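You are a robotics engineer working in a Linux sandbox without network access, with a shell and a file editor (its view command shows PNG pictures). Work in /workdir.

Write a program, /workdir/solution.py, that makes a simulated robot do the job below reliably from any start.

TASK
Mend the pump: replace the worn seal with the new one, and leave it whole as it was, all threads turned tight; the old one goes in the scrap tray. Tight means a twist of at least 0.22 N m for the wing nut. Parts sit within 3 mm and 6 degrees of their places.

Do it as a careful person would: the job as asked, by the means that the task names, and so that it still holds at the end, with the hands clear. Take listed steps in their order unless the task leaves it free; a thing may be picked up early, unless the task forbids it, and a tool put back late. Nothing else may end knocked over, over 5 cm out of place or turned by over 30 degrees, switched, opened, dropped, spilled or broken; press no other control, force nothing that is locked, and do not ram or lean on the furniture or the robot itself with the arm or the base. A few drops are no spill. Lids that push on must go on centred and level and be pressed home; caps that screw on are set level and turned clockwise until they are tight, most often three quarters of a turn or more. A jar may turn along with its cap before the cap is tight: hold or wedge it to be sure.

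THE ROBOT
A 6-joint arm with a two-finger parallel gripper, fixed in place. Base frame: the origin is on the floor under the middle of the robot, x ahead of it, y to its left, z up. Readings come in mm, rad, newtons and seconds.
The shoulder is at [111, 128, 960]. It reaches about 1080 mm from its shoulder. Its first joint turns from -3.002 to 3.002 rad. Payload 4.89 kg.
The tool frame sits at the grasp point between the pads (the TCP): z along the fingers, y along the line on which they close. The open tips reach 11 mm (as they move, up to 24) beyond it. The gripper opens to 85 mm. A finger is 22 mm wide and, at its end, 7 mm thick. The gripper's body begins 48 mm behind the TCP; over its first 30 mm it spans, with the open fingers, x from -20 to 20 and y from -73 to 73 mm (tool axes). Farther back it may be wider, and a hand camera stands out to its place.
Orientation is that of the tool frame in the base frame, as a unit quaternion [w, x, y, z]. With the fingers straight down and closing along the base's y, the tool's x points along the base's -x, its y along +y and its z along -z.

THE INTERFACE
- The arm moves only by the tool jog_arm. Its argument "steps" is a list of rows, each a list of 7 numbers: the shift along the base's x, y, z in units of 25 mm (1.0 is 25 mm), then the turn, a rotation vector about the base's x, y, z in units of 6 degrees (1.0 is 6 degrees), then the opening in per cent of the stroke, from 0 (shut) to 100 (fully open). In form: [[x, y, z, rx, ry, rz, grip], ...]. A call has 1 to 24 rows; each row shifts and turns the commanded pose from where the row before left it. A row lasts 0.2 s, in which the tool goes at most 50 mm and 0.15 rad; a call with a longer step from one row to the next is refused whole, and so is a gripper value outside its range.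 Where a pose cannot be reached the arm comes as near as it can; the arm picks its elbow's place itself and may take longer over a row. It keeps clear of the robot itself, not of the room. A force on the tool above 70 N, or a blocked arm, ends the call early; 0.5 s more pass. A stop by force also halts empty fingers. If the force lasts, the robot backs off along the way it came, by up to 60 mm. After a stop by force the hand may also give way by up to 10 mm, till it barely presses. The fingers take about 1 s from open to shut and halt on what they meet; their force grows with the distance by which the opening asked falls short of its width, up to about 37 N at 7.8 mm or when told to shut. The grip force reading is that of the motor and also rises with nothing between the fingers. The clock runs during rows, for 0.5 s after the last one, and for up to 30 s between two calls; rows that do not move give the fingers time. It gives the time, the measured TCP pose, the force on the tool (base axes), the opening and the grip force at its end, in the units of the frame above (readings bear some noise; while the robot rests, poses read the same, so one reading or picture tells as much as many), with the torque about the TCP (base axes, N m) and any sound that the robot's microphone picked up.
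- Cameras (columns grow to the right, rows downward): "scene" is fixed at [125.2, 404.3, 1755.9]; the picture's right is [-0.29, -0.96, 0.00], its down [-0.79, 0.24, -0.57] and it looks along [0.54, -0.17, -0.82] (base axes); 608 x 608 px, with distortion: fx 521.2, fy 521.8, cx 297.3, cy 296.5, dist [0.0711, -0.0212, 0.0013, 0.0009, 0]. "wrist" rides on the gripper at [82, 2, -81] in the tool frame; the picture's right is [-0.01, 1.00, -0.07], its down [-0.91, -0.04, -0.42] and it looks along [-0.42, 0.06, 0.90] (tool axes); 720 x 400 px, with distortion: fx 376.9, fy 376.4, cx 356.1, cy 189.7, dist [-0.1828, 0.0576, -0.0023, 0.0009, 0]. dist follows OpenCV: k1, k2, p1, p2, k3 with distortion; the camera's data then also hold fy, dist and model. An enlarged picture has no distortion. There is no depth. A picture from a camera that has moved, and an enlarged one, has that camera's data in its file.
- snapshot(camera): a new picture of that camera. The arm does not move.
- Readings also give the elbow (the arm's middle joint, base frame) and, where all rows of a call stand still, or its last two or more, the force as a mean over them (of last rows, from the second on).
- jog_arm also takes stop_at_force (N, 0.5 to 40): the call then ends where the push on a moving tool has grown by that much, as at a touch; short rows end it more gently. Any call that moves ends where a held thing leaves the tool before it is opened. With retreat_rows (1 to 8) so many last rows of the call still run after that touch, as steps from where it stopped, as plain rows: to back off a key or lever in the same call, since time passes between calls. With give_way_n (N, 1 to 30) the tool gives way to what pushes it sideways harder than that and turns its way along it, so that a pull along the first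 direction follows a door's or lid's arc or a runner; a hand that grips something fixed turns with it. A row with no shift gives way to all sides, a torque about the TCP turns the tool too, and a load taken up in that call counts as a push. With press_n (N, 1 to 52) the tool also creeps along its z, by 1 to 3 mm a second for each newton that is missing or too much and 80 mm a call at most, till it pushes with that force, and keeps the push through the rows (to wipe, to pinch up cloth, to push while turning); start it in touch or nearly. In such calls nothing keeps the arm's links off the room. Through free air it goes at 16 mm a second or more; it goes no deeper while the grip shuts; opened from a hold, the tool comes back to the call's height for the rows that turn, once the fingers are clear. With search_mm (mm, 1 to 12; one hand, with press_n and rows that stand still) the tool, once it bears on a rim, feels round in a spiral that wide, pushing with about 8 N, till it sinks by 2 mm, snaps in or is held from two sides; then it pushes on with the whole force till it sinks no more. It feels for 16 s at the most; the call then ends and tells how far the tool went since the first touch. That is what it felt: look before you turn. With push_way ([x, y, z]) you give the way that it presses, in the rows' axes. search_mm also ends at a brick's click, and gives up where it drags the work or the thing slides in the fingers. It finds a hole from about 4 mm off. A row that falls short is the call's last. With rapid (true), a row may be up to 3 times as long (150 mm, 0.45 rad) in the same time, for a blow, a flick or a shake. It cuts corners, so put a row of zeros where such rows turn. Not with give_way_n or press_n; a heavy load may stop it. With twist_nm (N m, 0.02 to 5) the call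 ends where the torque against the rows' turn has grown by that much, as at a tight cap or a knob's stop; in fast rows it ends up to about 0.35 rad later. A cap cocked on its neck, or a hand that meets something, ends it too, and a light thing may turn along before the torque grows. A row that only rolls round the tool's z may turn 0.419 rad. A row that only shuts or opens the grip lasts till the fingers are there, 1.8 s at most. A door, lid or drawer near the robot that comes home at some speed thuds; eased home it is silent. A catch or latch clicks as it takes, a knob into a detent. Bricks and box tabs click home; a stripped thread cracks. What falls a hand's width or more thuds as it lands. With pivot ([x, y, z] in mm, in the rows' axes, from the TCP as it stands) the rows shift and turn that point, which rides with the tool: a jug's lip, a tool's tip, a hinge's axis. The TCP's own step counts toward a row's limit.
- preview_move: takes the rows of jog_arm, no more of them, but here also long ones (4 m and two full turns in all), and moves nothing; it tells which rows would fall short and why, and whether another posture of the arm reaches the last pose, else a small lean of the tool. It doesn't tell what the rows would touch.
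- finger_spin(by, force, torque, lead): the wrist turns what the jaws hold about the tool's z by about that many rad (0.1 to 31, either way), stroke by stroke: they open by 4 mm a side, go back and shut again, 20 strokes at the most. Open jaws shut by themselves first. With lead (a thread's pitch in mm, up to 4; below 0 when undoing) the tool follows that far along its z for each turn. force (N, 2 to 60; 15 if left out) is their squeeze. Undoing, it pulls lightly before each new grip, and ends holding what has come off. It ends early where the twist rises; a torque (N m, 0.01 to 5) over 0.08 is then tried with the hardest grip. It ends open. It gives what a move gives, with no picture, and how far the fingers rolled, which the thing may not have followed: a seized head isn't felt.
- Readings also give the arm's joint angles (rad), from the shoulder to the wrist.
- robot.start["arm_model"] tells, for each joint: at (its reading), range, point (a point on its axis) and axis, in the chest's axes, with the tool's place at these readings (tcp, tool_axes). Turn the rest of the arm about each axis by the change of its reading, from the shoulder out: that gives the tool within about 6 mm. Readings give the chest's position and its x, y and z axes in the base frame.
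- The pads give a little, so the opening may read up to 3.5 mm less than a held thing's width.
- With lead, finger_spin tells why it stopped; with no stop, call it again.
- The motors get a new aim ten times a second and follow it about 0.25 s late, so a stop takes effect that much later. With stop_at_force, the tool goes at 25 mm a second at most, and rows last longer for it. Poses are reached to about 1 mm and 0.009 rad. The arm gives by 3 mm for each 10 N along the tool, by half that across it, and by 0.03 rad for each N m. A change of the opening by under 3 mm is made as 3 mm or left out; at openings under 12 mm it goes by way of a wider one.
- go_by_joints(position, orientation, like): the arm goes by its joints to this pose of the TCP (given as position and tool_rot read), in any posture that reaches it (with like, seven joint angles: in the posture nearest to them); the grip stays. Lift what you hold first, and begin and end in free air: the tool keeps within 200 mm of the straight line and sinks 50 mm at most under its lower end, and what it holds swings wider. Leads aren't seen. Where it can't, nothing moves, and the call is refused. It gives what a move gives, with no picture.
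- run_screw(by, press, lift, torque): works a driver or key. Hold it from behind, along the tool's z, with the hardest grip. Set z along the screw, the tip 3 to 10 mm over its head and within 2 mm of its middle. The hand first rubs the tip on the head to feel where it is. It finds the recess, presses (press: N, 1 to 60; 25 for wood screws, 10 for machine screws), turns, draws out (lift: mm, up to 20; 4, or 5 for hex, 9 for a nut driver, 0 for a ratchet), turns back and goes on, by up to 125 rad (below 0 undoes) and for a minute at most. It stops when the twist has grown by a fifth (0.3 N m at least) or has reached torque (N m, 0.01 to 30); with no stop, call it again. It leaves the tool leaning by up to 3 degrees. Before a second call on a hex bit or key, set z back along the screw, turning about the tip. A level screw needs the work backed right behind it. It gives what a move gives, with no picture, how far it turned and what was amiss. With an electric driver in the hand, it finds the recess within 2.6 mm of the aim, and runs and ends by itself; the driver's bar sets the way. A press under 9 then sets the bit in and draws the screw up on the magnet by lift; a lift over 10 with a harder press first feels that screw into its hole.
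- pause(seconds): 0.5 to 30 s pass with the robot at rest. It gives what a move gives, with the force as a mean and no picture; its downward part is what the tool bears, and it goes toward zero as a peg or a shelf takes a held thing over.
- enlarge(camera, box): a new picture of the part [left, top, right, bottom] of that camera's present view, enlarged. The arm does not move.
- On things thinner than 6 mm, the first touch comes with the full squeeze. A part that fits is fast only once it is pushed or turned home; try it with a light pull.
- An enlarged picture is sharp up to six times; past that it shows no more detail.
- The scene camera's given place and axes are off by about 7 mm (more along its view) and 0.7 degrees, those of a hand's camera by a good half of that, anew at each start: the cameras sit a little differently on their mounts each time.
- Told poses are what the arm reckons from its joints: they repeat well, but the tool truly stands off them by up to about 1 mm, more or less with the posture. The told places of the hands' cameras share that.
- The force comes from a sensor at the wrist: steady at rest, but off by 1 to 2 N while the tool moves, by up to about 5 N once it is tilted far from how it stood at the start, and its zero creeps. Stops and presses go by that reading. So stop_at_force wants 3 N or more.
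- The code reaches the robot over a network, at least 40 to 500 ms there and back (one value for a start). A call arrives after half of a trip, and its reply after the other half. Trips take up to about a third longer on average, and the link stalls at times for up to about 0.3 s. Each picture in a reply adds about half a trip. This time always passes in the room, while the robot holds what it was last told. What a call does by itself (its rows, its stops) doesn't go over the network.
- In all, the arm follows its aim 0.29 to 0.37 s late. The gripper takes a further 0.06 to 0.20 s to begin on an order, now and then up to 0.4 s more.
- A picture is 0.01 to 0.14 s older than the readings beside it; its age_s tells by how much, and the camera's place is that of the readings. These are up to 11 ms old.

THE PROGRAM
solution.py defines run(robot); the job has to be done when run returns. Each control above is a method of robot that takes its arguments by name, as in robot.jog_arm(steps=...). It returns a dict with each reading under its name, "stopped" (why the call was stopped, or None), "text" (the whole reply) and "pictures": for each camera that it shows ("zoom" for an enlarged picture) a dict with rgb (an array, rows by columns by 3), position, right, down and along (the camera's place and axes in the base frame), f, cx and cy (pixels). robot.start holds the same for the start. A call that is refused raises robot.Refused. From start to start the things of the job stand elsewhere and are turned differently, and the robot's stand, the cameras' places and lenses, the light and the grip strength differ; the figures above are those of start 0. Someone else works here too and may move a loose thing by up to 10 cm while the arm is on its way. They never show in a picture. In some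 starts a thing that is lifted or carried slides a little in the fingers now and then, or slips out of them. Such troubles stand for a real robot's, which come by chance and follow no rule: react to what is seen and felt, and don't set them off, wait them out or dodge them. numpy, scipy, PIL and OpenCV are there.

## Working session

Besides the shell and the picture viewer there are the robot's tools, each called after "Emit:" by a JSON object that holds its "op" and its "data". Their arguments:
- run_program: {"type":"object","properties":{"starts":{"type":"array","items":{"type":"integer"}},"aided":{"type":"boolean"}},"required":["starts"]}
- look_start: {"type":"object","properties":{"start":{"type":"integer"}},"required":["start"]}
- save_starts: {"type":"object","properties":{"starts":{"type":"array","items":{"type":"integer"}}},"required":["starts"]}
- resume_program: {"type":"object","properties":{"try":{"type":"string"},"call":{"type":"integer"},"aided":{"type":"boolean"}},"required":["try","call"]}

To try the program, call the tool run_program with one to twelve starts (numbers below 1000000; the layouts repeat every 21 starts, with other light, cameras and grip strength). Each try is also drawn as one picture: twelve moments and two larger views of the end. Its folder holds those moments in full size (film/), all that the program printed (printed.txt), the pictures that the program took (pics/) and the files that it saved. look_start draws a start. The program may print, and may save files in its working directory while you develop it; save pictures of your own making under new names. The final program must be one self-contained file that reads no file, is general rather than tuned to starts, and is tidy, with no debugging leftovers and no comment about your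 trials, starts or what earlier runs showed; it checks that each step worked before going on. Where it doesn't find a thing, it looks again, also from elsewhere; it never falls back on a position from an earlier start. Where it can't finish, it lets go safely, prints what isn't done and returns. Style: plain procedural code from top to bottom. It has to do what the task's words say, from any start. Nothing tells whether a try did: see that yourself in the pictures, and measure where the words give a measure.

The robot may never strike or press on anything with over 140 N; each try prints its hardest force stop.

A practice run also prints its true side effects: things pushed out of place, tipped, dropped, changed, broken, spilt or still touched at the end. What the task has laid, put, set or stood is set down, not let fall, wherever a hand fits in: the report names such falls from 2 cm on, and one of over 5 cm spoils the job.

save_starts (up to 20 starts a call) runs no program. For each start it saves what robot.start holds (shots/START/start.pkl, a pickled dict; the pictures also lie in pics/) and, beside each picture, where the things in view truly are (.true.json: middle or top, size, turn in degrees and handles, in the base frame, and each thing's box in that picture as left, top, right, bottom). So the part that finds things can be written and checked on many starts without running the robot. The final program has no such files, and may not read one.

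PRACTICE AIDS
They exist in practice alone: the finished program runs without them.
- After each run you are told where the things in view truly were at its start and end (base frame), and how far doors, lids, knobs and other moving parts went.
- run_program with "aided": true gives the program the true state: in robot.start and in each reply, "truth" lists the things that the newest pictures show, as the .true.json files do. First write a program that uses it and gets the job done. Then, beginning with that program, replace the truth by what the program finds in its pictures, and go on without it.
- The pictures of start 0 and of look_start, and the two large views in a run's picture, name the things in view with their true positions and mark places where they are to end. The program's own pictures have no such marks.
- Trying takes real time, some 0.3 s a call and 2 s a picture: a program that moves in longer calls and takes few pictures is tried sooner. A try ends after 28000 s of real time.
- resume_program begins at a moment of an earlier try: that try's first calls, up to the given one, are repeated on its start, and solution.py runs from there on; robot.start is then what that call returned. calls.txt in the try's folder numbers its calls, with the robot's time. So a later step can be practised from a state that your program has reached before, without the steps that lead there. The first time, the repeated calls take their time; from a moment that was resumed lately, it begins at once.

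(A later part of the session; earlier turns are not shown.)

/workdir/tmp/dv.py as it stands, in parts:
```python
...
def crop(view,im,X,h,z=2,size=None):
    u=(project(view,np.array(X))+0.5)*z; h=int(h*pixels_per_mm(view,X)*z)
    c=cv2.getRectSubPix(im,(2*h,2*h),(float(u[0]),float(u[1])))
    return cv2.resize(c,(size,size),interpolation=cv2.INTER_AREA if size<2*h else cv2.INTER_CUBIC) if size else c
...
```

View /workdir/runs/058_start141/film.png

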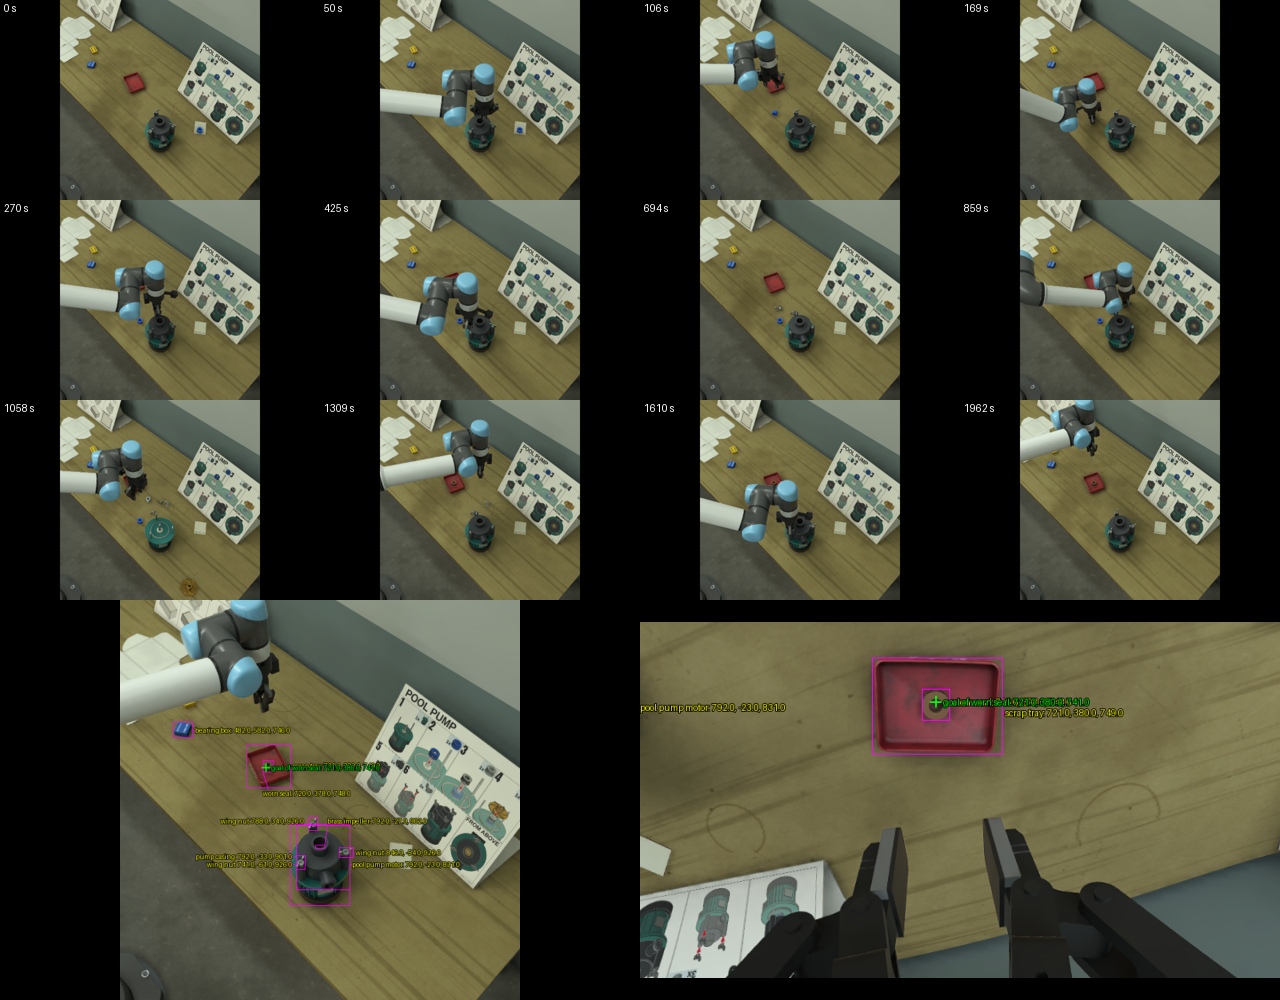

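```bash
cd /workdir && python - <<'E'
from PIL import Image
ims=[Image.open(f'runs/058_start{s}/film.png').crop((120,600,520,1000)) for s in range(140,152)]
W=Image.new('RGB',(1600,1200))
for i,im in enumerate(ims): W.paste(im,((i%4)*400,(i//4)*400))
W.save('/tmp/ends058.png')
E
for s in $(seq 140 151); do echo "== $s $(md5sum < runs/058_start$s/solution.py | cut -c1-8)"; cat runs/058_start$s/printed.txt | cut -c1-170; done
```

```text
== 140 b85c8cff
The third wing nut is tight at 0.41 N m.
While trying to fit and tighten the second wing nut: the second wing nut is not where it was.
The second wing nut is tight at 0.52 N m.
The first wing nut is tight at 0.44 N m.
The pump is mended.
== 141 b85c8cff
While trying to bring the new seal within reach: the new seal slipped out of the fingers.
While trying to take off the third wing nut: the third wing nut slipped out of the fingers.
While trying to take off the third wing nut: the third wing nut was not found.
While trying to take off the impeller: the impeller slipped out of the fingers.
While trying to fit the new seal: the new seal is not where it was.
The third wing nut is tight at 0.39 N m.
While trying to fit and tighten the second wing nut: the second wing nut is not where it was.
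The second wing nut is tight at 0.39 N m.
The first wing nut is tight at 0.42 N m.
The pump is mended.
== 142 b85c8cff
The third wing nut is tight at 0.44 N m.
The second wing nut is tight at 0.45 N m.
The first wing nut is tight at 0.41 N m.
The pump is mended.
== 143 b85c8cff
The third wing nut is tight at 0.42 N m.
The second wing nut is tight at 0.37 N m.
The first wing nut is tight at 0.38 N m.
The pump is mended.
== 144 b85c8cff
While trying to fit the casing: the casing is not where it was.
The third wing nut is tight at 0.39 N m.
The second wing nut is tight at 0.41 N m.
The first wing nut is tight at 0.43 N m.
The pump is mended.
== 145 b85c8cff
While trying to take off the impeller: the impeller slipped out of the fingers.
While trying to fit and tighten the third wing nut: the third wing nut sits askew in the fingers.
The third wing nut is tight at 0.37 N m.
The second wing nut is tight at 0.42 N m.
The first wing nut is tight at 0.37 N m.
The pump is mended.
== 146 b85c8cff
The third wing nut is tight at 0.43 N m.
The second wing nut is tight at 0.45 N m.
The first wing nut is tight at 0.38 N m.
The pump is mended.
== 147 b85c8cff
The third wing nut is tight at 0.37 N m.
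The second wing nut is tight at 0.40 N m.
The first wing nut is tight at 0.37 N m.
The pump is mended.
== 148 b85c8cff
The third wing nut is tight at 0.42 N m.
While trying to fit and tighten the second wing nut: the second wing nut is not where it was.
The second wing nut is tight at 0.37 N m.
The first wing nut is tight at 0.46 N m.
The pump is mended.
== 149 b85c8cff
While trying to fit the spring: the spring is not where it was.
The third wing nut is tight at 0.37 N m.
The second wing nut is tight at 0.40 N m.
The first wing nut is tight at 0.42 N m.
The pump is mended.
== 150 b85c8cff
The third wing nut is tight at 0.40 N m.
The second wing nut is tight at 0.43 N m.
The first wing nut is tight at 0.37 N m.
The pump is mended.
== 151 b85c8cff
While trying to take off the casing: the casing slipped out of the fingers.
The third wing nut is tight at 0.37 N m.
The second wing nut is tight at 0.51 N m.
The first wing nut is tight at 0.45 N m.
The pump is mended.
```

View /tmp/ends058.png

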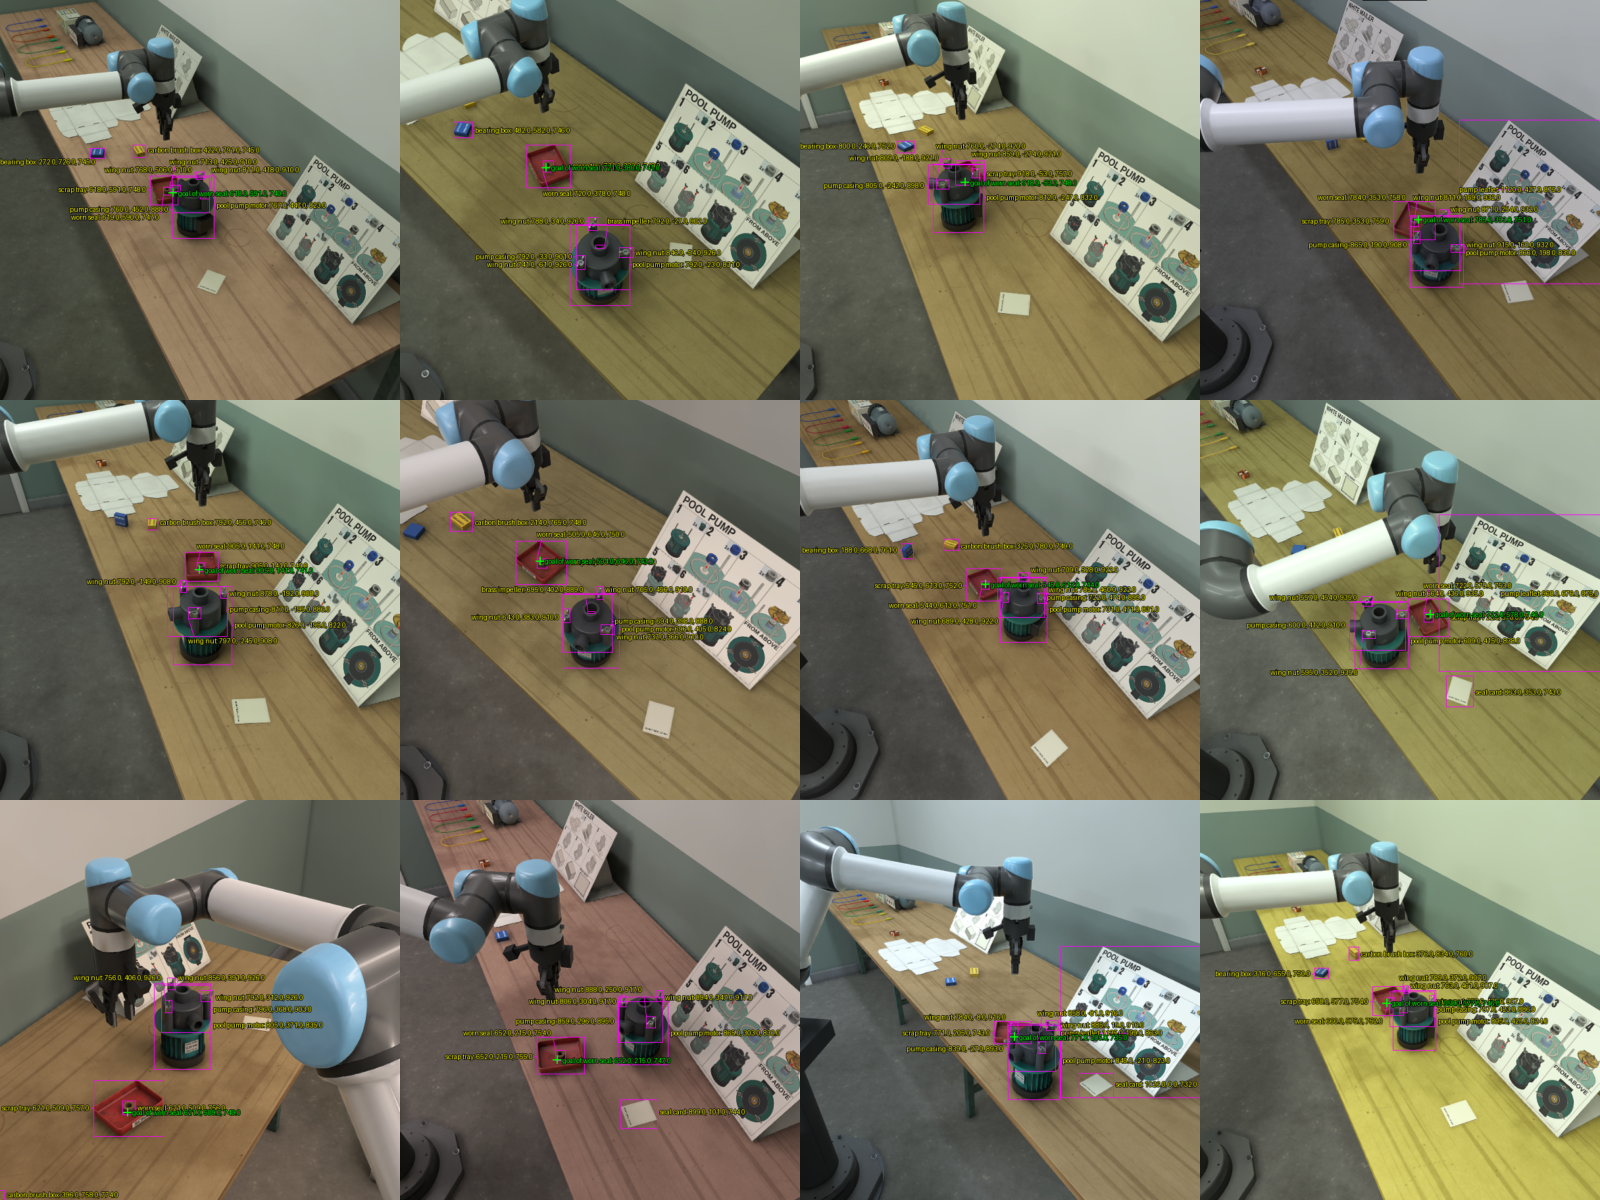

